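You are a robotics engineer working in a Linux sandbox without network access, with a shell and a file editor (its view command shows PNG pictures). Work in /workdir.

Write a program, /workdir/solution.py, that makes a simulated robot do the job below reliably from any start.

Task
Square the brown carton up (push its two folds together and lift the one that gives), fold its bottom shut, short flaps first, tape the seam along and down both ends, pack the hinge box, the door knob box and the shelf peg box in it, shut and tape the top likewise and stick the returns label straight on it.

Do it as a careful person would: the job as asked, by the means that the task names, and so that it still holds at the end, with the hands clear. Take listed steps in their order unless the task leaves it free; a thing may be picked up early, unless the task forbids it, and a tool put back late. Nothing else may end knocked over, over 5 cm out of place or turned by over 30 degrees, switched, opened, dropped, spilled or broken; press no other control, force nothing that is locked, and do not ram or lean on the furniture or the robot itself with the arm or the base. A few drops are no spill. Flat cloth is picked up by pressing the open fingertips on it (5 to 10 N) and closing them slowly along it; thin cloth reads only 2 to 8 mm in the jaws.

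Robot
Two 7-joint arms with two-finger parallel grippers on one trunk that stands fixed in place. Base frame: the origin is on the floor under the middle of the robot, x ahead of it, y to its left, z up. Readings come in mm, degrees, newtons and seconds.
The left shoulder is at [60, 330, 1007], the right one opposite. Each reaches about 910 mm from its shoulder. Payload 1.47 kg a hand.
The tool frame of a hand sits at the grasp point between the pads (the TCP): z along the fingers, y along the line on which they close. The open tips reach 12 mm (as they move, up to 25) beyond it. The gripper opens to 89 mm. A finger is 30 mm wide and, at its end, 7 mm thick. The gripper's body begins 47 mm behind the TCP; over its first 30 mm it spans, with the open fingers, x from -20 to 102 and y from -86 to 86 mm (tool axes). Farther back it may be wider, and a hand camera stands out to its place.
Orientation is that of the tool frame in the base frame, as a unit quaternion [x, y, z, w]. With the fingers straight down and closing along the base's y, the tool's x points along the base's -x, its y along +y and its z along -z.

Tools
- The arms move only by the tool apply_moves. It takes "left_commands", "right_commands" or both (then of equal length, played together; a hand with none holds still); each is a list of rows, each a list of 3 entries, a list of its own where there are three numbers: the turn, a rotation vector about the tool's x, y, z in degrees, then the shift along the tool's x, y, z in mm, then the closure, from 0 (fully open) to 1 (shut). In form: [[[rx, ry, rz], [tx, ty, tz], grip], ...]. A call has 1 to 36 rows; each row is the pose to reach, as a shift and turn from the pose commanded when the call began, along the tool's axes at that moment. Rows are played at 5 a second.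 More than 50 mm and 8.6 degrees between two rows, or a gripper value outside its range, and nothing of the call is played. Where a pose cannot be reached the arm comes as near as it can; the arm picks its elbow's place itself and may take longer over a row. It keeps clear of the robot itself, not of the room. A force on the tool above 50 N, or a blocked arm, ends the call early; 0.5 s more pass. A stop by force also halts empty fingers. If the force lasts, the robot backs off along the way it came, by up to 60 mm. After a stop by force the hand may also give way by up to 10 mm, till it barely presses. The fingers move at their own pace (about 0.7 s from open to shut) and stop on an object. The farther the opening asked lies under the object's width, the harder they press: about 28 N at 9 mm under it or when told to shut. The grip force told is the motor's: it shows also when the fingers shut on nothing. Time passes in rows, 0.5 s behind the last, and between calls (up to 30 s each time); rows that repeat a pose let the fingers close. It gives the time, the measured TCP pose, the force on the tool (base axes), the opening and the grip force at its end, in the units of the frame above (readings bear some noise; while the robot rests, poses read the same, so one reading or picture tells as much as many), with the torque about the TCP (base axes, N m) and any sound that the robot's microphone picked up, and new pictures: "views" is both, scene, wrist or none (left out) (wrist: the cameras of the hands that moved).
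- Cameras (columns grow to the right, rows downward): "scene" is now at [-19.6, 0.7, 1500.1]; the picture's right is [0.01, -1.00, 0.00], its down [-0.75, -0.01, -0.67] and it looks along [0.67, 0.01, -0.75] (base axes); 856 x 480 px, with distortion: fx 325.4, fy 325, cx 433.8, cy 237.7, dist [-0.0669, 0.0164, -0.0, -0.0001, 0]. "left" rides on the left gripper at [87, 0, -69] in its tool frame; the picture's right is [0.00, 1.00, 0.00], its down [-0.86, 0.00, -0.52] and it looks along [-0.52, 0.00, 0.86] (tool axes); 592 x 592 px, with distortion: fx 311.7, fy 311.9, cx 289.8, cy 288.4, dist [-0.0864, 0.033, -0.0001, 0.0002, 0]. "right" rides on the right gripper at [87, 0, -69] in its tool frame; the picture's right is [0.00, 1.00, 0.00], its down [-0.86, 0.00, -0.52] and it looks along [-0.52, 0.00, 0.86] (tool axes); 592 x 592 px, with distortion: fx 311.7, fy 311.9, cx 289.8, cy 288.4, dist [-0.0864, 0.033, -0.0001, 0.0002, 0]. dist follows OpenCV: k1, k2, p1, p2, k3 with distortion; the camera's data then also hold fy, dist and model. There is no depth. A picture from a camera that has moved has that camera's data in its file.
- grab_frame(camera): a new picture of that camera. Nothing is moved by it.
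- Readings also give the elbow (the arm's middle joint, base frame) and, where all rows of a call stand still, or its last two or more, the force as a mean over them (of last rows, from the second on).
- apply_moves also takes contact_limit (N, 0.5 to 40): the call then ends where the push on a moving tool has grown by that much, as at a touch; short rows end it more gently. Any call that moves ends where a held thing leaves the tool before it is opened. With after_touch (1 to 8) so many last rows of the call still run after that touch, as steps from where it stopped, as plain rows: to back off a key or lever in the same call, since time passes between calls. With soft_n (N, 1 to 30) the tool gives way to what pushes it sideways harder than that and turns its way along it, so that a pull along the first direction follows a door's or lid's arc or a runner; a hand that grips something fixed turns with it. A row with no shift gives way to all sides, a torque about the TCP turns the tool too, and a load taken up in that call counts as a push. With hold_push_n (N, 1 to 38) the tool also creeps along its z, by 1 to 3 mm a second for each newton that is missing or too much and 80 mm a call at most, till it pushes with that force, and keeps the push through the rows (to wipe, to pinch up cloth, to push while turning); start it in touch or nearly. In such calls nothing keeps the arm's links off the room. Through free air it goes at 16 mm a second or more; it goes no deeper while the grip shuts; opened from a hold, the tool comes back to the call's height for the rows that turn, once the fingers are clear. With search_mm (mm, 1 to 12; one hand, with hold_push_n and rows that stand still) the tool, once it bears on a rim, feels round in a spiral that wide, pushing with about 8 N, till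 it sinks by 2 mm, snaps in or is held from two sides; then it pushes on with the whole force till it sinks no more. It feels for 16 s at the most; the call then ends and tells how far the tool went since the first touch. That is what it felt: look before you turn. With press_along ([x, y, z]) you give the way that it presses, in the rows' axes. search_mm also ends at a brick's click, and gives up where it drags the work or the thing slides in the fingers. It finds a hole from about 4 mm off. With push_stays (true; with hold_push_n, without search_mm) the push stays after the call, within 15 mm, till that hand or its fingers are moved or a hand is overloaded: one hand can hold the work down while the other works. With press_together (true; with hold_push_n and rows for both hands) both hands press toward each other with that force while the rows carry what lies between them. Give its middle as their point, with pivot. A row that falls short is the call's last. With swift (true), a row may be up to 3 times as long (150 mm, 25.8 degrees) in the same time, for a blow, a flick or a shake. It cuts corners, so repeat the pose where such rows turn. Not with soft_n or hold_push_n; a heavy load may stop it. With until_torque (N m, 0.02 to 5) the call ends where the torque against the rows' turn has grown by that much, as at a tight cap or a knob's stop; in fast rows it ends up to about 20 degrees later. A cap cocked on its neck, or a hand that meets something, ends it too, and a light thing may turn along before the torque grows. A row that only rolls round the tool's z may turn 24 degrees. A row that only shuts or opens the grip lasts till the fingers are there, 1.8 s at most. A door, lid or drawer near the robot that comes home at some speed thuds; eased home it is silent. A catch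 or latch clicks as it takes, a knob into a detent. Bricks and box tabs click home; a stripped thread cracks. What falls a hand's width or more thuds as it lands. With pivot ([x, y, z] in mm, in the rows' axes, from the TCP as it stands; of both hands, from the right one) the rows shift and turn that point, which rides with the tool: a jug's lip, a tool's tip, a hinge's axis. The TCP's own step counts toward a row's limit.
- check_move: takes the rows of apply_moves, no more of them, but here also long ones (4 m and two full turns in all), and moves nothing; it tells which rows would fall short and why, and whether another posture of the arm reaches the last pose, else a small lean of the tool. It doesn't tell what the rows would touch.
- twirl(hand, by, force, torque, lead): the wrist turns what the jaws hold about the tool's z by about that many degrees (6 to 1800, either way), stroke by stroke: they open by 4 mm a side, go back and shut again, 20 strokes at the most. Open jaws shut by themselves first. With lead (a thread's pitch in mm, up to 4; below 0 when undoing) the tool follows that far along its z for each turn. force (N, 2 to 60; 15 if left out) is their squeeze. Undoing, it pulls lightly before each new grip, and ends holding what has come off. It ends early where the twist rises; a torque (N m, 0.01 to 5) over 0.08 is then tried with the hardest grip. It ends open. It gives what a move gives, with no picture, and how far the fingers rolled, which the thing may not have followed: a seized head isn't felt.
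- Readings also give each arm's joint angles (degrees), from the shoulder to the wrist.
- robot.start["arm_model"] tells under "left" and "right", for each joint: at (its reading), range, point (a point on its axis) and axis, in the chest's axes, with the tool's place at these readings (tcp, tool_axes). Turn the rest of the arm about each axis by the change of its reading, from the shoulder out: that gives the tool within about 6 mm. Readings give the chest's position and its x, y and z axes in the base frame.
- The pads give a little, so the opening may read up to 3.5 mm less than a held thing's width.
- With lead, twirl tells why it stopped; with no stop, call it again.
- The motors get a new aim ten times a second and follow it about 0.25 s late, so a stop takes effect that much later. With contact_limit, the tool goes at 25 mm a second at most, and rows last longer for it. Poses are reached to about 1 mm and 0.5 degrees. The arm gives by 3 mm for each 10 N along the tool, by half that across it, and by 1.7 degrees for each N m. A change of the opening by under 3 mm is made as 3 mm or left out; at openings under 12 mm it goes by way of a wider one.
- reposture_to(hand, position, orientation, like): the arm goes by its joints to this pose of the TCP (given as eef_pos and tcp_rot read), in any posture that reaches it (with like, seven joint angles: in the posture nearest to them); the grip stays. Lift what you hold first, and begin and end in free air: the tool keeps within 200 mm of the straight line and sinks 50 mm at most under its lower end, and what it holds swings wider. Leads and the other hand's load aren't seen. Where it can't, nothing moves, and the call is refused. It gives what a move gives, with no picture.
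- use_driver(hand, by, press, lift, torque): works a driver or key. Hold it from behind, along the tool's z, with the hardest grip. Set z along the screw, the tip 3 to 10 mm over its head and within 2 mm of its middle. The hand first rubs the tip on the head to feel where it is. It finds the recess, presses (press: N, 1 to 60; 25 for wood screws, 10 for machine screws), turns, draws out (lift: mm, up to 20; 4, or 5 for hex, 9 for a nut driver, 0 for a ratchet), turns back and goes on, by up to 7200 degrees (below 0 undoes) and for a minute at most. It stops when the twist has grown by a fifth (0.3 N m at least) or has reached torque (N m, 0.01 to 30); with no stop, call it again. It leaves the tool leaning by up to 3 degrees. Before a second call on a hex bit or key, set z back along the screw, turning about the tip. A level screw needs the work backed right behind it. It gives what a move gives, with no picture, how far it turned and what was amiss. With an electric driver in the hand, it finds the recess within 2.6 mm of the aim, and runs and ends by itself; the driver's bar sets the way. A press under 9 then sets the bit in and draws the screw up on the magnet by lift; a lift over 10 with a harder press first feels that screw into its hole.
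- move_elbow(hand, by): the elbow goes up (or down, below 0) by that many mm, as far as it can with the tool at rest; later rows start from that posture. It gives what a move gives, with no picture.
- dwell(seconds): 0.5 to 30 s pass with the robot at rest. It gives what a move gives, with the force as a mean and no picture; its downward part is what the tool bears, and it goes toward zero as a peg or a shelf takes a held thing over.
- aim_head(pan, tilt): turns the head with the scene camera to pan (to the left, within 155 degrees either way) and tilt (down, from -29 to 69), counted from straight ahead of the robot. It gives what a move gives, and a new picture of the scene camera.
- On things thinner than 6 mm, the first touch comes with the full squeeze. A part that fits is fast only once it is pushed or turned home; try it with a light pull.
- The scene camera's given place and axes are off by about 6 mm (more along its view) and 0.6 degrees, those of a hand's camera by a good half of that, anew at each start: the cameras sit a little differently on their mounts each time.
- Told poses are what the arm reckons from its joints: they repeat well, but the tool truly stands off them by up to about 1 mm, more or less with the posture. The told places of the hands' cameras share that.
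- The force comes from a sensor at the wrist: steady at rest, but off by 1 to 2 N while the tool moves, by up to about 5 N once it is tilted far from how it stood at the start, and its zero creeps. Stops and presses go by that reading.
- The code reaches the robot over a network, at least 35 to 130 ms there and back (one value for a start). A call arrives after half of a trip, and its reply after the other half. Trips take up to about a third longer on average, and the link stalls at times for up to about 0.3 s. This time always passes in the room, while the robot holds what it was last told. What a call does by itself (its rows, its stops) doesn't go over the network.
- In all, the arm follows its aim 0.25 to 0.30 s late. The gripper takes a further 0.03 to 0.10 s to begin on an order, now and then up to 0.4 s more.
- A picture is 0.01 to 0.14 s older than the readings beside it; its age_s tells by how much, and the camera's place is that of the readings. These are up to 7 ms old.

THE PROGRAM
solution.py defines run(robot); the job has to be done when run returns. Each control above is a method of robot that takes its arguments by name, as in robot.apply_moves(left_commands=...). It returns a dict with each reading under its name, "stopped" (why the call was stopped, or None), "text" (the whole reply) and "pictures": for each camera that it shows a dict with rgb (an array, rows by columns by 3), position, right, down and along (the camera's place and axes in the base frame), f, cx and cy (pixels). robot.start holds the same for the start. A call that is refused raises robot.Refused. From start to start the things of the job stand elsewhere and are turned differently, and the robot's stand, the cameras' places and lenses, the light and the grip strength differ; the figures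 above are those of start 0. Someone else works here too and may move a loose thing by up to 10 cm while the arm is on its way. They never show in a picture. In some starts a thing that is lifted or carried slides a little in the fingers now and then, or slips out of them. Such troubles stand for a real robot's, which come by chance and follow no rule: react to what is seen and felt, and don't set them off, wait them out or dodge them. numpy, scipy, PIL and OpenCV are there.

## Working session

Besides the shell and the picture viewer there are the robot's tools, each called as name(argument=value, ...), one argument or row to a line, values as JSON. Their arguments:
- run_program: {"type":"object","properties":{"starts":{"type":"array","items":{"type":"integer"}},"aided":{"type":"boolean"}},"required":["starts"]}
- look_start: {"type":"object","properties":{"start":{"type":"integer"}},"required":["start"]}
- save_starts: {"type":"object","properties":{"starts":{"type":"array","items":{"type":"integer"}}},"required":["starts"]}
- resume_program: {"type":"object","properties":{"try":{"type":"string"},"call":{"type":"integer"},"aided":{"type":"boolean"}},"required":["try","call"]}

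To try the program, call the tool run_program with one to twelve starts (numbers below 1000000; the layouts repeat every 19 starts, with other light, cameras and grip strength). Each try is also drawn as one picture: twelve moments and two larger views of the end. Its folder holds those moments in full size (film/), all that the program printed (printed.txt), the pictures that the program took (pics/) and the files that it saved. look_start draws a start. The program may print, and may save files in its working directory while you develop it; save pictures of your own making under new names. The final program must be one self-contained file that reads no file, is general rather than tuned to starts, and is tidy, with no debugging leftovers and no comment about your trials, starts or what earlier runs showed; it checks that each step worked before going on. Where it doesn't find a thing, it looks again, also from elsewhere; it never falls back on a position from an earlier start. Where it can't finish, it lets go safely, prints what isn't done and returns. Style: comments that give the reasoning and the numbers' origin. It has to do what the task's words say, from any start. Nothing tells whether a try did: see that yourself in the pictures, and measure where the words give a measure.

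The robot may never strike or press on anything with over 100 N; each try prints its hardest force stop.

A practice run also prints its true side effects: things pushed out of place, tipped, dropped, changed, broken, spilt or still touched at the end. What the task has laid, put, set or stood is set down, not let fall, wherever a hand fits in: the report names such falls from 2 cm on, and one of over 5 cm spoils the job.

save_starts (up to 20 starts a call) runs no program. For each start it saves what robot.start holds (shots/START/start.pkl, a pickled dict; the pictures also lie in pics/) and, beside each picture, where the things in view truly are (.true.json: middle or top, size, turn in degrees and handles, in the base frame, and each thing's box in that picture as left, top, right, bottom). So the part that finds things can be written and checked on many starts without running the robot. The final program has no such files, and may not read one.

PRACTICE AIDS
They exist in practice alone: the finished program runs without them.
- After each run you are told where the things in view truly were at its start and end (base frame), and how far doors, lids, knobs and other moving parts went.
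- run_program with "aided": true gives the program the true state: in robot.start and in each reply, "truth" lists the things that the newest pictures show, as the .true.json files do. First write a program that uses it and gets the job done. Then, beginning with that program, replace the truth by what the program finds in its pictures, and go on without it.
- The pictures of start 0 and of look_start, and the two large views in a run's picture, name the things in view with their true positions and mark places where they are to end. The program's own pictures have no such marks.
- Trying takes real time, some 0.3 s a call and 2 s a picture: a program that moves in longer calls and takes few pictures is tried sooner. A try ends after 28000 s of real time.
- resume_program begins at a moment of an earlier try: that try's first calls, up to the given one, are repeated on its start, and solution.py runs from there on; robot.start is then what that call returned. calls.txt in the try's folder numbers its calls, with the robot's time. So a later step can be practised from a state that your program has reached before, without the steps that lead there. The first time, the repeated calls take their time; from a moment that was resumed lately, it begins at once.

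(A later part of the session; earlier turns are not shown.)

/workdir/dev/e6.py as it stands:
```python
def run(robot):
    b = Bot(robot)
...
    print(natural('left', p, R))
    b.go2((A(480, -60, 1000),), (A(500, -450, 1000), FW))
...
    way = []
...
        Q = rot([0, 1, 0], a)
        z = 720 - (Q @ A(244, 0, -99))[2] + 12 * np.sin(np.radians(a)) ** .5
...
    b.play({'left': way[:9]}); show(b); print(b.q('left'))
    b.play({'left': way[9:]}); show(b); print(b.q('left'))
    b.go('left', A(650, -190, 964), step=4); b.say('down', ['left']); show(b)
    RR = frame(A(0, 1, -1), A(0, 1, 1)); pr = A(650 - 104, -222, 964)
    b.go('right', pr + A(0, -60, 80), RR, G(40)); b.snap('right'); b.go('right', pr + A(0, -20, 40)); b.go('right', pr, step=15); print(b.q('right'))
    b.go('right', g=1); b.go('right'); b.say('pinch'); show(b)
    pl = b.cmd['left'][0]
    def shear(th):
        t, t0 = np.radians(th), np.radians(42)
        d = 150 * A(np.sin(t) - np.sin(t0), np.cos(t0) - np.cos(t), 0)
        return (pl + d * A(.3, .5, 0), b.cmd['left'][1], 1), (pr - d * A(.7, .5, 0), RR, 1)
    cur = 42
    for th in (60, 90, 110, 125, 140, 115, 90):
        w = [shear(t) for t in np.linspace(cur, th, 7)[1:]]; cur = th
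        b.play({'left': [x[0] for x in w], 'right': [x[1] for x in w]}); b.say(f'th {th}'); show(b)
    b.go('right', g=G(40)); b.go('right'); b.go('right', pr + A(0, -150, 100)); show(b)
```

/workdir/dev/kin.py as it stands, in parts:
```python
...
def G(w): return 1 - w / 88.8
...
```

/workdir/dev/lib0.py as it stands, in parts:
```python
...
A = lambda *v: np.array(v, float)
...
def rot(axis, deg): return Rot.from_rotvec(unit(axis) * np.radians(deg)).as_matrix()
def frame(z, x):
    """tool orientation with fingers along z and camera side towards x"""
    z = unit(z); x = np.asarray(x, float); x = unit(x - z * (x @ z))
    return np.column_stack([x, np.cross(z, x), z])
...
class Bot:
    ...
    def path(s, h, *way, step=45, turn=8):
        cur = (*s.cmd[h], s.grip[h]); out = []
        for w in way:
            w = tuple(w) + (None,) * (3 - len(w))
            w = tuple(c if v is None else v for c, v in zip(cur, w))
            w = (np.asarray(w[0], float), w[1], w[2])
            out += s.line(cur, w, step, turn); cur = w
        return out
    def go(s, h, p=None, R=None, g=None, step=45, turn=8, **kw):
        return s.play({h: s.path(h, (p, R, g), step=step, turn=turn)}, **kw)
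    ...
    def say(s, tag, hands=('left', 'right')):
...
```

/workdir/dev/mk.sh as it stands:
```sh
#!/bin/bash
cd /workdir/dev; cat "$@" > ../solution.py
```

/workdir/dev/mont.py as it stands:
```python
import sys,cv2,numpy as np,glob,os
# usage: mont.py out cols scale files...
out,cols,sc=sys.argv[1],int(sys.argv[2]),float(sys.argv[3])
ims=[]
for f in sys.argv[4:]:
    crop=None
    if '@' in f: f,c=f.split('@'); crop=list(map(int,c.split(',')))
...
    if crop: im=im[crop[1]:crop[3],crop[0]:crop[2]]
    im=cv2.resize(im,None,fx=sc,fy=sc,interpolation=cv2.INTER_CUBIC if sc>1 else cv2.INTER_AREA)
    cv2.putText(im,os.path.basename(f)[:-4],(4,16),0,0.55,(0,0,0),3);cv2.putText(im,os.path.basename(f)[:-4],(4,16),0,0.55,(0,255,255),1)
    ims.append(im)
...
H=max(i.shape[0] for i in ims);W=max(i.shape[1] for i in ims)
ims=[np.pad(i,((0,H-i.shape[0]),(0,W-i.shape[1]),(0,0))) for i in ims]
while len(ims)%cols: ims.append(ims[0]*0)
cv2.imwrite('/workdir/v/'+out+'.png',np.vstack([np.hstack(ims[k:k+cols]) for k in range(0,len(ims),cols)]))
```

View /workdir/v/a.png

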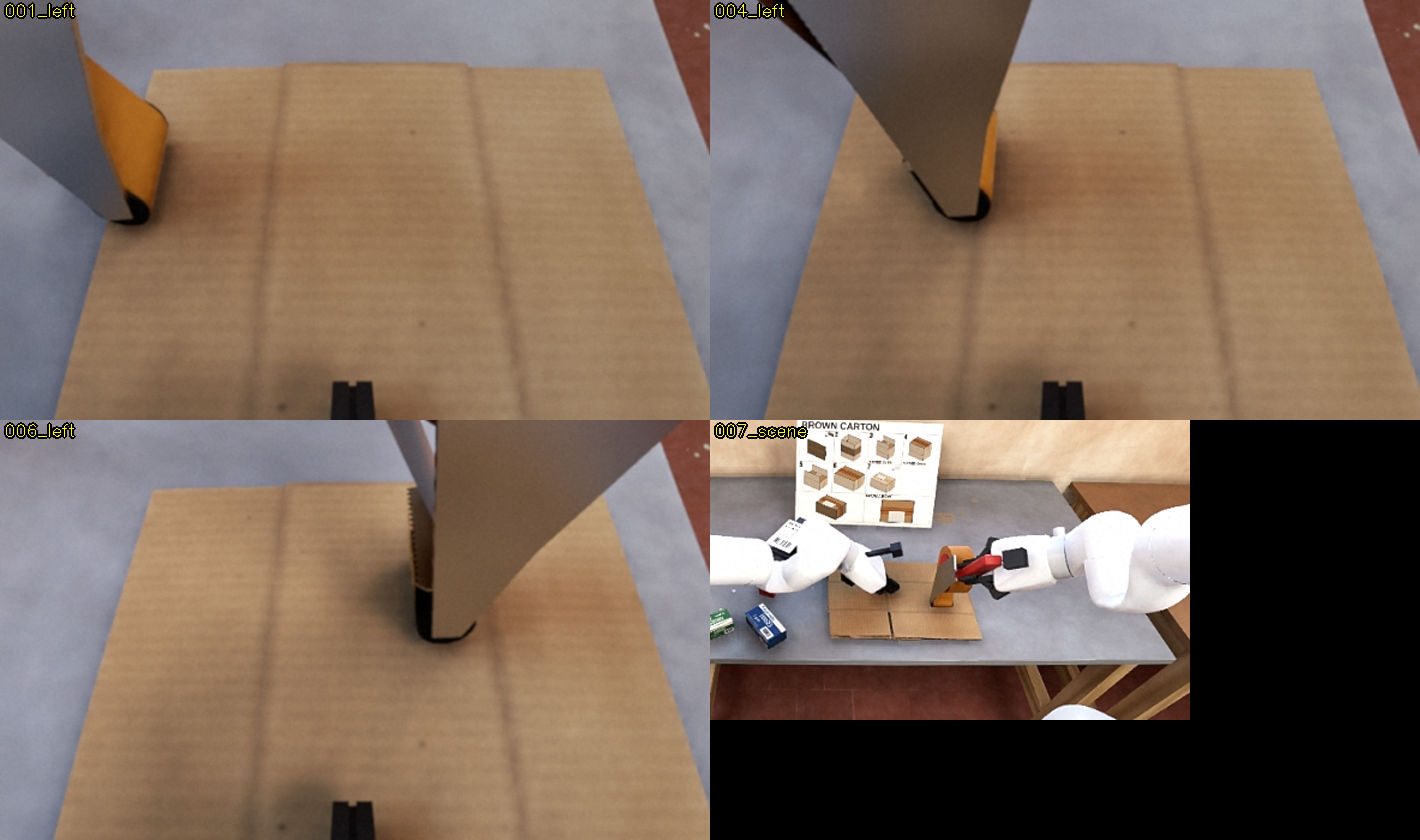

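```bash
cd /workdir/dev && python3 - <<'EOF'
s=open('mont.py').read()
s=s.replace("    im=cv2.imread(f)\n","    im=cv2.imread(f) if os.path.exists(f) else None\n    if im is None: continue\n")
s=s.replace("H=max(","if not ims: ims=[np.zeros((40,40,3),np.uint8)]\nH=max(")
open('mont.py','w').write(s)
s=open('e6.py').read()
s=s.replace("R = frame(A(1, -1, 0), A(-1, -1, 0)); p = A(510, -190, 819)","R = frame(A(1, -.8, 0), A(-1, -1, 0)); p = A(508, -190, 821); T = rot([0, 1, 0], 28)")
s=s.replace("    b.repost('left', p - 60 * R[:, 2] + A(0, 0, 170), R); print(b.q('left'))\n","    b.go('left', p - 60 * R[:, 2] + A(0, 0, 120), T @ R); print(b.q('left'))\n")
s=s.replace("b.go('left', p - 60 * R[:, 2], g=G(30))","b.go('left', p - 60 * T @ R[:, 2], g=G(36))")
s=s.replace("b.go('left', g=1); b.go('left'); b.say('pinch', ['left'])","b.go('left', p + A(0, 0, 20), g=1, step=5); b.go('left'); b.say('pinch', ['left'])")
s=s.replace("Q @ R, 1))","rot([0, 1, 0], max(a, 28)) @ R, 1))").replace("range(5, 91, 5)","range(10, 91, 5)")
open('e6.py','w').write(s)
EOF
./mk.sh lib0.py kin.py e6.py
```

```text
(no output)
```

resume_program(
  try="017_start0",
  call=31,
  aided=true,
)

```text
start 0: the program ran to its end; ended at 97 s after 39 calls; force stops 0; side effects: returns back bottom is still touched; picture: runs/019_start0/film.png
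truly, at the start (base frame, mm): brown carton middle [629.0, -155.0, 722.0], turned -90.0 degrees; hinge box middle [530.0, 106.0, 738.0], turned -142.0 degrees; brown carton inside top [584.0, -155.0, 798.0], turned -90.0 degrees; door knob box middle [532.0, 223.0, 739.0], turned 119.0 degrees; shelf peg box middle [667.0, 103.0, 735.0], turned 161.0 degrees; returns label middle [791.0, 58.0, 795.0], turned -121.0 degrees; brown carton back bottom flap middle [539.0, -305.0, 731.0], turned to 0.0 degrees (shut 90.0, open 0.0); brown carton front bottom flap middle [540.0, -155.0, 722.0], turned to 0.0 degrees (shut 90.0, open 0.0); brown carton left bottom flap middle [544.0, -120.0, 728.0], turned to 0.0 degrees (shut 90.0, open 0.0); brown carton back wall middle [628.0, -305.0, 731.0], turned to 178.0 degrees (shut 90.0, open 0.0); brown carton left wall middle [629.0, -120.0, 728.0], turned to 2.0 degrees (shut 90.0, open 0.0)
truly, at the end (base frame, mm): brown carton middle [513.0, -190.0, 847.0], turned -90.0 degrees; hinge box middle [530.0, 106.0, 738.0], turned -142.0 degrees; brown carton inside top [590.0, -191.0, 891.0], turned -90.0 degrees; door knob box middle [532.0, 223.0, 739.0], turned 119.0 degrees; shelf peg box middle [667.0, 103.0, 735.0], turned 161.0 degrees; returns label middle [791.0, 58.0, 795.0], turned -121.0 degrees; brown carton back bottom flap middle [666.0, -207.0, 935.0], turned to 0.3 degrees (shut 90.0, open 0.0); brown carton left bottom flap middle [591.0, -87.0, 932.0], turned to 0.0 degrees (shut 90.0, open 0.0); brown carton back wall middle [666.0, -207.0, 846.0], turned to 96.1 degrees (shut 90.0, open 0.0); brown carton right bottom flap middle [588.0, -311.0, 932.0], turned to -1.4 degrees (shut 90.0, open 0.0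); brown carton left wall middle [590.0, -87.0, 847.0], turned to 83.9 degrees (shut 90.0, open 0.0); brown carton front bottom flap middle [513.0, -190.0, 936.0], turned to -0.1 degrees (shut 90.0, open 0.0); brown carton back top flap middle [664.0, -207.0, 758.0], turned to 1.5 degrees (shut 90.0, open 0.0); brown carton left top flap middle [590.0, -86.0, 762.0], turned to -1.3 degrees (shut 90.0, open 0.0); brown carton right wall middle [588.0, -310.0, 847.0], turned to 83.9 degrees (shut 90.0, open 0.0); brown carton front top flap middle [512.0, -190.0, 758.0], turned to -0.4 degrees (shut 90.0, open 0.0)
truly, parts that move: brown carton back bottom flap turns from 90 (shut) to 0 (open) degrees: 0 at the start, -6.9 to 1.2 on the way, 0.3 at the end; brown carton front bottom flap turns from 90 (shut) to 0 (open) degrees: 0 at the start, -0.2 to 0.8 on the way, -0.1 at the end; brown carton left bottom flap turns from 90 (shut) to 0 (open) degrees: 0 at the start, 0 to 0 on the way, 0 at the end; brown carton back wall turns from 90 (shut) to 0 (open) degrees: 178 at the start, 45 to 178 on the way, 96.1 at the end; brown carton left wall turns from 90 (shut) to 0 (open) degrees: 2 at the start, 2 to 135 on the way, 83.9 at the end; brown carton right wall turns from 90 (shut) to 0 (open) degrees: 38.5 at the start, 9.5 to 135 on the way, 83.9 at the end; brown carton left top flap turns from 90 (shut) to 0 (open) degrees: 0 at the start, -1.6 to 0 on the way, -1.3 at the end; brown carton back top flap turns from 90 (shut) to 0 (open) degrees: 0 at the start, -0.4 to 2.1 on the way, 1.5 at the end
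```

```bash
/workdir/dev/L 200; cd /workdir; cd $(ls -d runs/* | tail -1); tail -1 calls.txt; c=@300,60,700,330; python3 ../../dev/mont.py a 3 1.2 002_scene.png$c 003_scene.png$c 005_scene.png$c 007_scene.png$c 012_scene.png$c 015_scene.png$c
```

```text
runs/019_start0
(array([  42.5,   71.6,   17.6,   96.2,    9.3,  -79.8, -108.5]), np.float64(0.0815976937214572))
[  12.9   39.9   54.8  128.1   30.9  -57.6 -114.9]
at t=61.6 | l p=[ 507.3 -190.4  821.9] e=[-0.7 -0.4  0.9] F=[0.3 0.5 0. ] w=36.0
[  22.2   63.2   43.5  109.1   17.5  -59.9 -115.6]
pinch t=63.8 | l p=[ 508.  -189.9  842.1] e=[0.  0.1 1.1] F=[-0.4  0.5  0.2] w=3.6
     [2] C [611, -117, 764] y-90 t21; th=9.5; b:L0 R-0 F0 B-7; t:L-2 F2 B-0
     [3] C [592, -150, 818] y-90 t49; th=41.2; b:L0 R-0 F0 B-1; t:L-1 R1 F1 B-0
[  50.1   30.    -1.5   95.4   60.6    2.9 -114.7]
     [4] C [549, -152, 848] y-90 t88; th=41.3; b:L0 R-0 F0 B-1; t:L-1 F1 B-0
[ 37.7  56.1 -10.8  43.   45.9  64.5 -71.1]
down t=71.1 | l p=[ 649.8 -189.9  971.5] e=[-0.2  0.1  7.5] F=[-0.8  0.1  6.8] w=3.6
     [5] C [549, -150, 847] y-90 t90; th=40.6; b:L0 R-0 F0 B0; t:L-1 F2 B-0
[ -27.5    8.7   23.1  115.9   45.7   68.3 -116.7]
pinch t=79.7 | l p=[ 649.4 -190.2  971.3] e=[-0.6 -0.2  7.3] F=[-1.2  0.9  6.4] w=3.6 | r p=[ 546.9 -222.   964.3] e=[0.9 0.  0.3] F=[ 1.  -0.8  0.3] w=3.6
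     [7] C [546, -152, 847] y-90 t90; th=41.5; b:L0 R-0 F-0 B0; t:R1 F1 B-0
th 60 t=81.7 | l p=[ 656.8 -175.   971.2] e=[-2.1 -3.2  7.2] F=[-1.8 -3.1  6.4] w=3.6 | r p=[ 525.6 -240.1  964.6] e=[0.3 0.1 0.6] F=[1.  0.9 2.2] w=3.6
     [8] C [525, -170, 847] y-90 t90; th=58.4; b:L0 R-0 F-0 B-0; t:R1 F2 B2
th 90 t=83.7 | l p=[ 663.5 -137.8  971.3] e=[-1.4 -3.5  7.3] F=[ 0.1 -4.3  6.6] w=3.6 | r p=[ 511.8 -277.6  964.4] e=[0.5 0.1 0.4] F=[0.  1.8 2.2] w=3.6
     [9] C [511, -207, 847] y-90 t90; th=87.9; b:L0 R-0 F0 B0; t:R1 F2 B2
th 110 t=85.6 | l p=[ 661.6 -112.8  971. ] e=[-0.6 -4.2  7. ] F=[-0.1 -4.4  7.5] w=3.6 | r p=[ 517.4 -302.5  964.4] e=[-0.2  0.9  0.4] F=[-0.4  2.3  1. ] w=3.6
     [10] C [516, -233, 847] y-90 t90; th=107.3; b:L0 R-0 F0 B1; t:L-1 R1 F1
th 125 t=87.6 | l p=[657.4 -94.7 971.2] e=[ 0.6 -3.5  7.2] F=[-0.2 -3.4  7.4] w=3.6 | r p=[ 530.6 -320.9  964.5] e=[ 0.4 -0.1  0.5] F=[-0.5  1.8  0.3] w=3.6
     [11] C [529, -251, 847] y-90 t90; th=122.4; b:L0 R-0 F0 B1; t:L-1 R1 F-0
th 140 t=89.6 | l p=[650.6 -80.  970.9] e=[ 1.8 -3.2  6.9] F=[ 2.3 -4.9  6.9] w=3.6 | r p=[ 548.7 -333.4  964.4] e=[-0.1  1.8  0.4] F=[-2.6  3.1  1.8] w=3.6
     [12] C [546, -263, 846] y-89 t90; th=135; b:L0 R-1 F1 B1; t:L-1 R1 F-2
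th 115 t=91.6 | l p=[ 661.8 -101.2  970.9] e=[1.1 1.4 6.9] F=[-2.3  2.6  7.9] w=3.6 | r p=[ 521.8 -308.8  964.3] e=[0.7 0.6 0.3] F=[1.4 1.7 0.3] w=3.6
     [13] C [521, -238, 847] y-90 t90; th=115; b:L0 R-1 F-0 B0; t:L-1 R1 F-0
th 90 t=93.6 | l p=[ 665.8 -132.6  971. ] e=[0.9 1.7 7. ] F=[-2.3  3.7  7.8] w=3.6 | r p=[ 511.9 -277.5  964.4] e=[0.6 0.2 0.4] F=[0.9 0.5 0.2] w=3.6
     [14] C [512, -207, 847] y-90 t90; th=90.3; b:L0 R-1 F-0 B-0; t:R1 F-0 B2
     [15] C [513, -190, 847] y-90 t90; th=83.9; b:L0 R-1 F-0 B0; t:L-1 F-0 B2
70 97.3 s grab_frame
```

```bash
cd /workdir; ls; ls dev; ls runs | tail -30; wc -l dev/*.py
```

```text
dev
pics
runs
shots
solution.py
start0
v
L
e1.py
e2.py
e3.py
e4.py
e5.py
e6.py
gripview.py
gun0.py
kin.py
km.py
lib0.py
mk.sh
mont.py
rect.py
002_start18
003_start0
004_start0
005_start0
006_start0
007_start0
008_start0
009_start0
010_start0
011_start0
012_start0
013_start0
014_start0
015_start0
016_start0
017_start0
018_start0
019_start0
   21 dev/e1.py
   17 dev/e2.py
   13 dev/e3.py
   13 dev/e4.py
   23 dev/e5.py
   29 dev/e6.py
   17 dev/gripview.py
   11 dev/gun0.py
   89 dev/kin.py
   14 dev/km.py
   80 dev/lib0.py
   18 dev/mont.py
   15 dev/rect.py
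  360 total
```

```bash
cd /workdir/dev; cat lib0.py kin.py gun0.py
```

```text
import numpy as np, cv2, pickle, json, time
from scipy.spatial.transform import Rotation as Rot
np.set_printoptions(precision=1, suppress=True, linewidth=200)
A = lambda *v: np.array(v, float)
def unit(v):
    v = np.asarray(v, float); return v / np.linalg.norm(v)
def rot(axis, deg): return Rot.from_rotvec(unit(axis) * np.radians(deg)).as_matrix()
def frame(z, x):
    """tool orientation with fingers along z and camera side towards x"""
    z = unit(z); x = np.asarray(x, float); x = unit(x - z * (x @ z))
    return np.column_stack([x, np.cross(z, x), z])
UP = A(0, 0, 1)
DOWN = frame(-UP, A(-1, 0, 0))
def angle(Ra, Rb): return np.degrees(Rot.from_matrix(Ra.T @ Rb).magnitude())
class Bot:
    def __init__(s, robot):
        s.r = robot; s.last = robot.start
        s.cmd = {h: s.pose(h) for h in ('left', 'right')}
        s.grip = {h: (0.0 if s.last[h + '_width'] > 85 else 1.0) for h in ('left', 'right')}
        s.n = 0
    def pose(s, h): return np.array(s.last[h + '_eef_pos'], float), Rot.from_quat(s.last[h + '_tcp_rot']).as_matrix()
    def force(s, h): return np.array(s.last[h + '_ft_force'], float)
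    def moment(s, h): return np.array(s.last[h + '_moment'], float)
    def width(s, h): return s.last[h + '_width']
    def rows(s, h, poses):
        p0, R0 = s.cmd[h]
        return [[np.degrees(Rot.from_matrix(R0.T @ R).as_rotvec()).round(3).tolist(), (R0.T @ (p - p0)).round(2).tolist(), float(g)] for p, R, g in poses]
    def play(s, paths, views=None, **kw):
        n = max(len(v) for v in paths.values())
        paths = {h: list(v) + [v[-1]] * (n - len(v)) for h, v in paths.items()}
        for k in range(0, n, 36):
            args = {h + '_commands': s.rows(h, v[k:k + 36]) for h, v in paths.items()}
            if views and k + 36 >= n: args['views'] = views
            s.last = s.r.apply_moves(**args, **kw)
            for h, v in paths.items():
                p, R, g = v[k:k + 36][-1]
                s.grip[h] = g
                pm, Rm = s.pose(h)
                s.cmd[h] = (p, R)
                if s.last['stopped'] or np.linalg.norm(pm - p) > 12 + 1.3 * np.linalg.norm(s.force(h)) or angle(R, Rm) > 8 or 'hold_push_n' in kw or 'soft_n' in kw: s.cmd[h] = (pm, Rm)
            if s.last['stopped']:
                print('STOP', s.last['stopped'][:90]); break
        return s.last
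    def line(s, a, b, step=45, turn=8, n=1):
        n = max(n, int(np.ceil(max(np.linalg.norm(b[0] - a[0]) / step, angle(a[1], b[1]) / turn))))
        rv = Rot.from_matrix(a[1].T @ b[1]).as_rotvec()
        return [(a[0] + (b[0] - a[0]) * t, a[1] @ Rot.from_rotvec(rv * t).as_matrix(), b[2]) for t in np.arange(1, n + 1) / n]
    def path(s, h, *way, step=45, turn=8):
        cur = (*s.cmd[h], s.grip[h]); out = []
        for w in way:
            w = tuple(w) + (None,) * (3 - len(w))
            w = tuple(c if v is None else v for c, v in zip(cur, w))
            w = (np.asarray(w[0], float), w[1], w[2])
            out += s.line(cur, w, step, turn); cur = w
        return out
    def go(s, h, p=None, R=None, g=None, step=45, turn=8, **kw):
        return s.play({h: s.path(h, (p, R, g), step=step, turn=turn)}, **kw)
    def go2(s, l, r, step=45, turn=8, **kw):
        P = {'left': s.path('left', l, step=step, turn=turn), 'right': s.path('right', r, step=step, turn=turn)}
        n = max(len(v) for v in P.values())
        return s.play({h: s.line((*s.cmd[h], 0), v[-1], n=n) for h, v in P.items()}, **kw)
    def snap(s, cam, name=None):
        rep = s.r.grab_frame(camera=cam)
        pic = rep['pictures'][cam]
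        s.n += 1
        name = name or f'{s.n:03d}_{cam}'
        cv2.imwrite(name + '.png', pic['rgb'][:, :, ::-1])
        pickle.dump((pic, rep.get('truth')), open(name + '.pkl', 'wb'))
        s.truth = rep.get('truth')
        return pic
    def say(s, tag, hands=('left', 'right')):
        print(tag, f"t={s.last['time_s']}", *[f"| {h[0]} p={s.pose(h)[0]} e={s.pose(h)[0]-s.cmd[h][0]} F={s.force(h)}" + (f" w={s.width(h)}" if 0.3 < s.width(h) < 88 else '') for h in hands])
def look_pose(target, direction, dist, xside):
    """tool pose whose camera looks along direction at target from dist"""
    d = unit(direction)
    Rc = frame(d, xside)           # z along view, x towards picture top
    a = np.arcsin(0.52)
    R = Rc @ rot([0, 1, 0], np.degrees(a))
    cam = np.asarray(target, float) - d * dist
    return cam - R @ A(87, 0, -69), R

# ---- arm model
JP = np.array([[0, 0, 0], [0, 0, 0], [0, 0, 293], [52.5, 0, 293], [-25, 0, 635.5], [-25, 0, 635.5], [-101, 0, 732.5]], float)
JT = A(-101, 0, 882.3)
QLO = A(-175, -116, -175, -3, -175, -95, -175); QHI = A(175, 118, 175, 181, 175, 178, 175)
SIDE = {'left': 1, 'right': -1}
def _r(ax, a):
    c, s = np.cos(a), np.sin(a)
    return np.array([[c, -s, 0], [s, c, 0], [0, 0, 1.]]) if ax == 2 else np.array([[c, 0, s], [0, 1, 0], [-s, 0, c]])
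def fk(h, q):
    sg = SIDE[h]; R = np.eye(3); t = A(60, 330 * sg, 1007); P = []; W = []
    for i in range(7):
        P.append(R @ JP[i] + t)
        if i % 2: W.append(R[:, 1].copy()); Ri = _r(1, np.radians(q[i]))
        else: W.append(-sg * R[:, 2]); Ri = _r(2, -sg * np.radians(q[i]))
        t = R @ (JP[i] - Ri @ JP[i]) + t; R = R @ Ri
    return R @ JT + t, R * A(-1, -1, 1), np.array(P), np.array(W)
def ik(h, p, R, q0, qref=None, it=60):
    q = np.array(q0, float)
    for k in range(it):
        pc, Rc, P, W = fk(h, q)
        e = np.r_[(p - pc) / 300, Rot.from_matrix(R @ Rc.T).as_rotvec()]
        J = np.vstack([np.cross(W, pc - P).T / 300, W.T])
        Ji = J.T @ np.linalg.inv(J @ J.T + 1e-3 * np.eye(6))
        dq = np.degrees(Ji @ e)
        if qref is not None and k < it - 15:
            dq += (np.eye(7) - Ji @ J) @ (qref - q) * 0.2
        elif np.abs(e).max() < 2e-4: break
        m = np.abs(dq).max()
        q = np.clip(q + dq * min(1, 20 / max(m, 1e-9)), QLO + 2, QHI - 2)
    pc, Rc, P, W = fk(h, q)
    return q, np.linalg.norm(p - pc) + 5 * angle(R, Rc)
def natural(h, p, R, swing=20):
    """elbow-up posture, the elbow swung outward by about swing degrees"""
    sg = SIDE[h]; w = p - 247 * R[:, 2] - A(60, 330 * sg, 1007)
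    az = -sg * np.degrees(np.arctan2(w[1], w[0]))
    best = None
    for q5, q6 in ((0, 60), (60, 50), (-60, 50), (0, -20)):
        for q7 in (-120, 0, 120):
            ref = A(az - swing, 20, swing, 90, 0, 50, 0)
            q, e = ik(h, p, R, A(az - swing, 20, swing, 90, q5, q6, q7), None, 40)
            c = e * 50 + np.abs((q - ref) * A(1, .3, 1, 0, .4, .2, .2)).sum() + 3 * np.maximum(0, np.abs(q[[4, 6]]) - 140).sum()
            if best is None or c < best[0]: best = (c, q, e)
    return best[1], best[2]
def _repost(s, h, p, R, like=None):
    if like is None:
        like, e = natural(h, p, R)
        if e > 2: print('IK residual', h, e)
    try:
        s.last = s.r.reposture_to(hand=h, position=[float(v) for v in p], orientation=Rot.from_matrix(R).as_quat().tolist(), like=[float(v) for v in like])
    except s.r.Refused as e:
        print('REFUSED', e); raise
    s.cmd[h] = (np.array(p, float), R) if not s.last['stopped'] else s.pose(h)
    if s.last['stopped']: print('STOPPED', s.last['stopped'])
    return True
Bot.repost = _repost
Bot.q = lambda s, h: np.array(s.last[h + '_joint angles'])
def project(pic, X):
    X = np.asarray(X, float); d = X - pic['position']
    z = d @ pic['along']; x = d @ pic['right'] / z; y = d @ pic['down'] / z
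    k1, k2, p1, p2, k3 = pic['dist']; r2 = x * x + y * y; k = 1 + r2 * (k1 + r2 * (k2 + r2 * k3))
    return np.stack([pic['f'] * (x * k + 2 * p1 * x * y + p2 * (r2 + 2 * x * x)) + pic['cx'], pic['fy'] * (y * k + p1 * (r2 + 2 * y * y) + 2 * p2 * x * y) + pic['cy']], -1)
def rays(pic, uv):
    K = np.array([[pic['f'], 0, pic['cx']], [0, pic['fy'], pic['cy']], [0, 0, 1]])
    n = cv2.undistortPoints(np.asarray(uv, float).reshape(-1, 1, 2), K, np.asarray(pic['dist'])).reshape(-1, 2)
    return n[:, :1] * pic['right'] + n[:, 1:] * pic['down'] + pic['along']
def on_plane(pic, uv, z):
    d = rays(pic, uv); return pic['position'] + d * ((z - pic['position'][2]) / d[:, 2])[:, None]
def show(b, tag='', cam='scene', name=None):
    b.snap(cam, name)
    T = {t['name']: t for t in b.truth or []}
    out = []
    if 'brown carton' in T: t = T['brown carton']; out.append(f"C {t['centre']} y{t['yaw']} t{t['tilt']}")
    th = [T[f'brown carton {w} wall']['now'] if w != 'back' else 180 - T['brown carton back wall']['now'] for w in ('left', 'right', 'back') if f'brown carton {w} wall' in T]
    if th: out.append(f'th={th[0]:.1f}')
    for e in ('bottom', 'top'):
        out.append(e[0] + ':' + ' '.join(f"{w[0].upper()}{T[f'brown carton {w} {e} flap']['now']:.0f}" for w in ('left', 'right', 'front', 'back') if f'brown carton {w} {e} flap' in T))
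    if 'red tape gun' in T: t = T['red tape gun']; out.append(f"gun {t['centre']} y{t['yaw']} t{t['tilt']}")
    print('   ', tag, f'[{b.n}]', '; '.join(out).replace('.0', ''))
FW = frame(-UP, A(1, 0, 0))
def tip(p, R, L=25.5): return np.asarray(p, float) - L * R[:, 2]
def lean(deg_y, x=A(1, 0, 0)):
    t = np.radians(deg_y); return frame(A(0, np.sin(t), -np.cos(t)), x)
import sys
sys.stdout = open('log.txt', 'w', buffering=1)
def G(w): return 1 - w / 88.8
def arc(p, R, centre, axis, deg, shift=A(0, 0, 0), n=None, g=1):
    n = n or int(abs(deg) / 5) + 1
    return [(centre + rot(axis, deg * t) @ (p - centre) + shift * t, rot(axis, deg * t) @ R, g) for t in np.arange(1, n + 1) / n]
ROLLER = A(235, -34, 0)     # in the gun's frame, from the handle's middle
def gun_R(d, beta):
    """gun frame for travel along d with the handle leaning beta degrees from upright towards d"""
    t = np.radians(beta); u = -(UP * np.cos(t) + d * np.sin(t)); w = np.cross(UP, d)
    return np.column_stack([u, np.cross(w, u), w])
def grip_in_gun(alpha, along):
    t = np.radians(alpha)
    return A(along, 0, 2), frame(A(np.sin(t), 0, -np.cos(t)), A(1, 0, 0))
def tool_for(roller, G, gp, gR): return roller + G @ (gp - ROLLER), G @ gR
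def gt(b): 
    print('      ', [(t['centre'], t['yaw'], t['tilt'], t['handles']) for t in b.truth if 'gun' in t['name']])
```

```bash
cd /workdir/dev; cat e5.py e6.py; cat mk.sh L mont.py rect.py
```

```text
def run(robot):
    b = Bot(robot)
    XL = A(-1, 0, 0)
    b.go2((A(500, 50, 1000), None, 1), (A(550, -400, 1000), None, 1))
    RR = lean(8); RL = lean(-7, XL)
    b.repost('right', A(600, -450, 950), RR)
    b.go2((tip(A(629, -30, 800), RL), RL), (tip(A(629, -430, 800), RR),)); print(b.q('left'), b.q('right'))
    b.go2((tip(A(629, -30, 730), RL),), (tip(A(629, -430, 730), RR),), step=15)
    for h in SIDE:
        b.go(h, b.cmd[h][0] - A(0, 0, 15), step=1.5, contact_limit=2)
        b.go(h, b.cmd[h][0] + A(0, 0, 0.5 if h == 'left' else 8.5))
    b.go('left', b.cmd['left'][0] + A(0, -7, 0), step=3)
    b.go('right', b.cmd['right'][0] + A(0, 30, 0), step=3, contact_limit=3); b.say('right in')
    tl = b.pose('left')[0] + 25.5 * RL[:, 2]; tr = b.pose('right')[0] + 25.5 * RR[:, 2]
    for th, d, ll, rl, dn in ((2, 8, 7, 8, 0), (3.2, 12, 7, 8, 0), (3.5, 22, 7, 8, 0), (8, 20, 7, 8, 0), (13, 13, 7, 8, 0), (20, 9, 7, 8, 0), (30, 7, 7, 10, 1), (40, 5, 10, 15, 3), (50, 3, 18, 20, 5), (60, 2, 28, 25, 8), (75, 1, 38, 30, 10), (88, 0, 45, 35, 12), (96, 0, 48, 35, 12)):
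        t = np.radians(th)
        RL, RR = lean(-ll, XL), lean(rl)
        b.go2((tip(tl + A(0, -d, 7 * np.sin(np.radians(ll)) - .8), RL), RL), (tip(tr + A(0, d + 150 * (1 - np.cos(t)), 150 * np.sin(t) - 5.2) - dn * A(0, -np.cos(t), np.sin(t)), RR), RR), step=3, turn=3)
        if th in (8, 50, 96): b.say(f'th {th}'); show(b)
    b.go('right', b.cmd['right'][0] + A(0, -90, -25), step=8); b.say('rel'); show(b)
    b.go('right', b.cmd['right'][0] + A(0, -60, 0), step=8); b.say('rel'); show(b)
    b.go2((b.cmd['left'][0] + A(0, 40, 200),), (b.cmd['right'][0] + A(0, -20, 100),))
    robot.dwell(seconds=10); show(b)
def run(robot):
    b = Bot(robot)
    R = frame(A(1, -.8, 0), A(-1, -1, 0)); p = A(508, -190, 821); T = rot([0, 1, 0], 28)
    print(natural('left', p, R))
    b.go2((A(480, -60, 1000),), (A(500, -450, 1000), FW))
    b.go('left', p - 60 * R[:, 2] + A(0, 0, 120), T @ R); print(b.q('left'))
    b.go('left', p - 60 * T @ R[:, 2], g=G(36)); b.snap('left'); b.go('left', p, step=15); b.say('at', ['left']); print(b.q('left'))
    b.go('left', p + A(0, 0, 20), g=1, step=5); b.go('left'); b.say('pinch', ['left']); show(b)
    way = []
    for a in range(10, 91, 5):
        Q = rot([0, 1, 0], a)
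        z = 720 - (Q @ A(244, 0, -99))[2] + 12 * np.sin(np.radians(a)) ** .5
        way.append((A(510 + 140 * a / 90, -190, z), rot([0, 1, 0], max(a, 28)) @ R, 1))
    b.play({'left': way[:9]}); show(b); print(b.q('left'))
    b.play({'left': way[9:]}); show(b); print(b.q('left'))
    b.go('left', A(650, -190, 964), step=4); b.say('down', ['left']); show(b)
    RR = frame(A(0, 1, -1), A(0, 1, 1)); pr = A(650 - 104, -222, 964)
    b.go('right', pr + A(0, -60, 80), RR, G(40)); b.snap('right'); b.go('right', pr + A(0, -20, 40)); b.go('right', pr, step=15); print(b.q('right'))
    b.go('right', g=1); b.go('right'); b.say('pinch'); show(b)
    pl = b.cmd['left'][0]
    def shear(th):
        t, t0 = np.radians(th), np.radians(42)
        d = 150 * A(np.sin(t) - np.sin(t0), np.cos(t0) - np.cos(t), 0)
        return (pl + d * A(.3, .5, 0), b.cmd['left'][1], 1), (pr - d * A(.7, .5, 0), RR, 1)
    cur = 42
    for th in (60, 90, 110, 125, 140, 115, 90):
        w = [shear(t) for t in np.linspace(cur, th, 7)[1:]]; cur = th
        b.play({'left': [x[0] for x in w], 'right': [x[1] for x in w]}); b.say(f'th {th}'); show(b)
    b.go('right', g=G(40)); b.go('right'); b.go('right', pr + A(0, -150, 100)); show(b)
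#!/bin/bash
cd /workdir/dev; cat "$@" > ../solution.py
#!/bin/bash
cd /workdir; d=$(ls -d runs/* | tail -1); echo $d; cat $d/log.txt | cut -c1-${1:-220}
import sys,cv2,numpy as np,glob,os
# usage: mont.py out cols scale files...
out,cols,sc=sys.argv[1],int(sys.argv[2]),float(sys.argv[3])
ims=[]
for f in sys.argv[4:]:
    crop=None
    if '@' in f: f,c=f.split('@'); crop=list(map(int,c.split(',')))
    im=cv2.imread(f) if os.path.exists(f) else None
    if im is None: continue
    if crop: im=im[crop[1]:crop[3],crop[0]:crop[2]]
    im=cv2.resize(im,None,fx=sc,fy=sc,interpolation=cv2.INTER_CUBIC if sc>1 else cv2.INTER_AREA)
    cv2.putText(im,os.path.basename(f)[:-4],(4,16),0,0.55,(0,0,0),3);cv2.putText(im,os.path.basename(f)[:-4],(4,16),0,0.55,(0,255,255),1)
    ims.append(im)
if not ims: ims=[np.zeros((40,40,3),np.uint8)]
H=max(i.shape[0] for i in ims);W=max(i.shape[1] for i in ims)
ims=[np.pad(i,((0,H-i.shape[0]),(0,W-i.shape[1]),(0,0))) for i in ims]
while len(ims)%cols: ims.append(ims[0]*0)
cv2.imwrite('/workdir/v/'+out+'.png',np.vstack([np.hstack(ims[k:k+cols]) for k in range(0,len(ims),cols)]))
exec(open('/workdir/dev/lib0.py').read());exec(open('/workdir/dev/kin.py').read().replace("sys.stdout = open","_ = 0 and open"))
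def rect(pic, O, U, V, ur, vr, s=3, grid=20):
    us=np.arange(ur[0],ur[1],1/s); vs=np.arange(vr[1],vr[0],-1/s)
    X,Y=np.meshgrid(us,vs)
    P=O+X[...,None]*U+Y[...,None]*V
    uv=project(pic,P).astype(np.float32)
    im=cv2.remap(pic['rgb'],uv[...,0],uv[...,1],cv2.INTER_CUBIC)[:,:,::-1].copy()
    if grid:
      ov=im.copy()
      for x in range(-1000,1000,grid):
        if ur[0]<x<ur[1]: cv2.line(ov,(int((x-ur[0])*s),0),(int((x-ur[0])*s),im.shape[0]),(0,255,0) if x==0 else (255,255,0),1); cv2.putText(im,str(x),(int((x-ur[0])*s)-10,im.shape[0]-3),0,.35,(0,255,255))
        if vr[0]<x<vr[1]: cv2.line(ov,(0,int((vr[1]-x)*s)),(im.shape[1],int((vr[1]-x)*s)),(0,255,0) if x==0 else (255,255,0),1); cv2.putText(im,str(x),(0,int((vr[1]-x)*s)),0,.4,(0,255,255))
      im=cv2.addWeighted(im,.7,ov,.3,0)
    return im
def ld(n): return pickle.load(open(n+'.pkl','rb'))[0]
```

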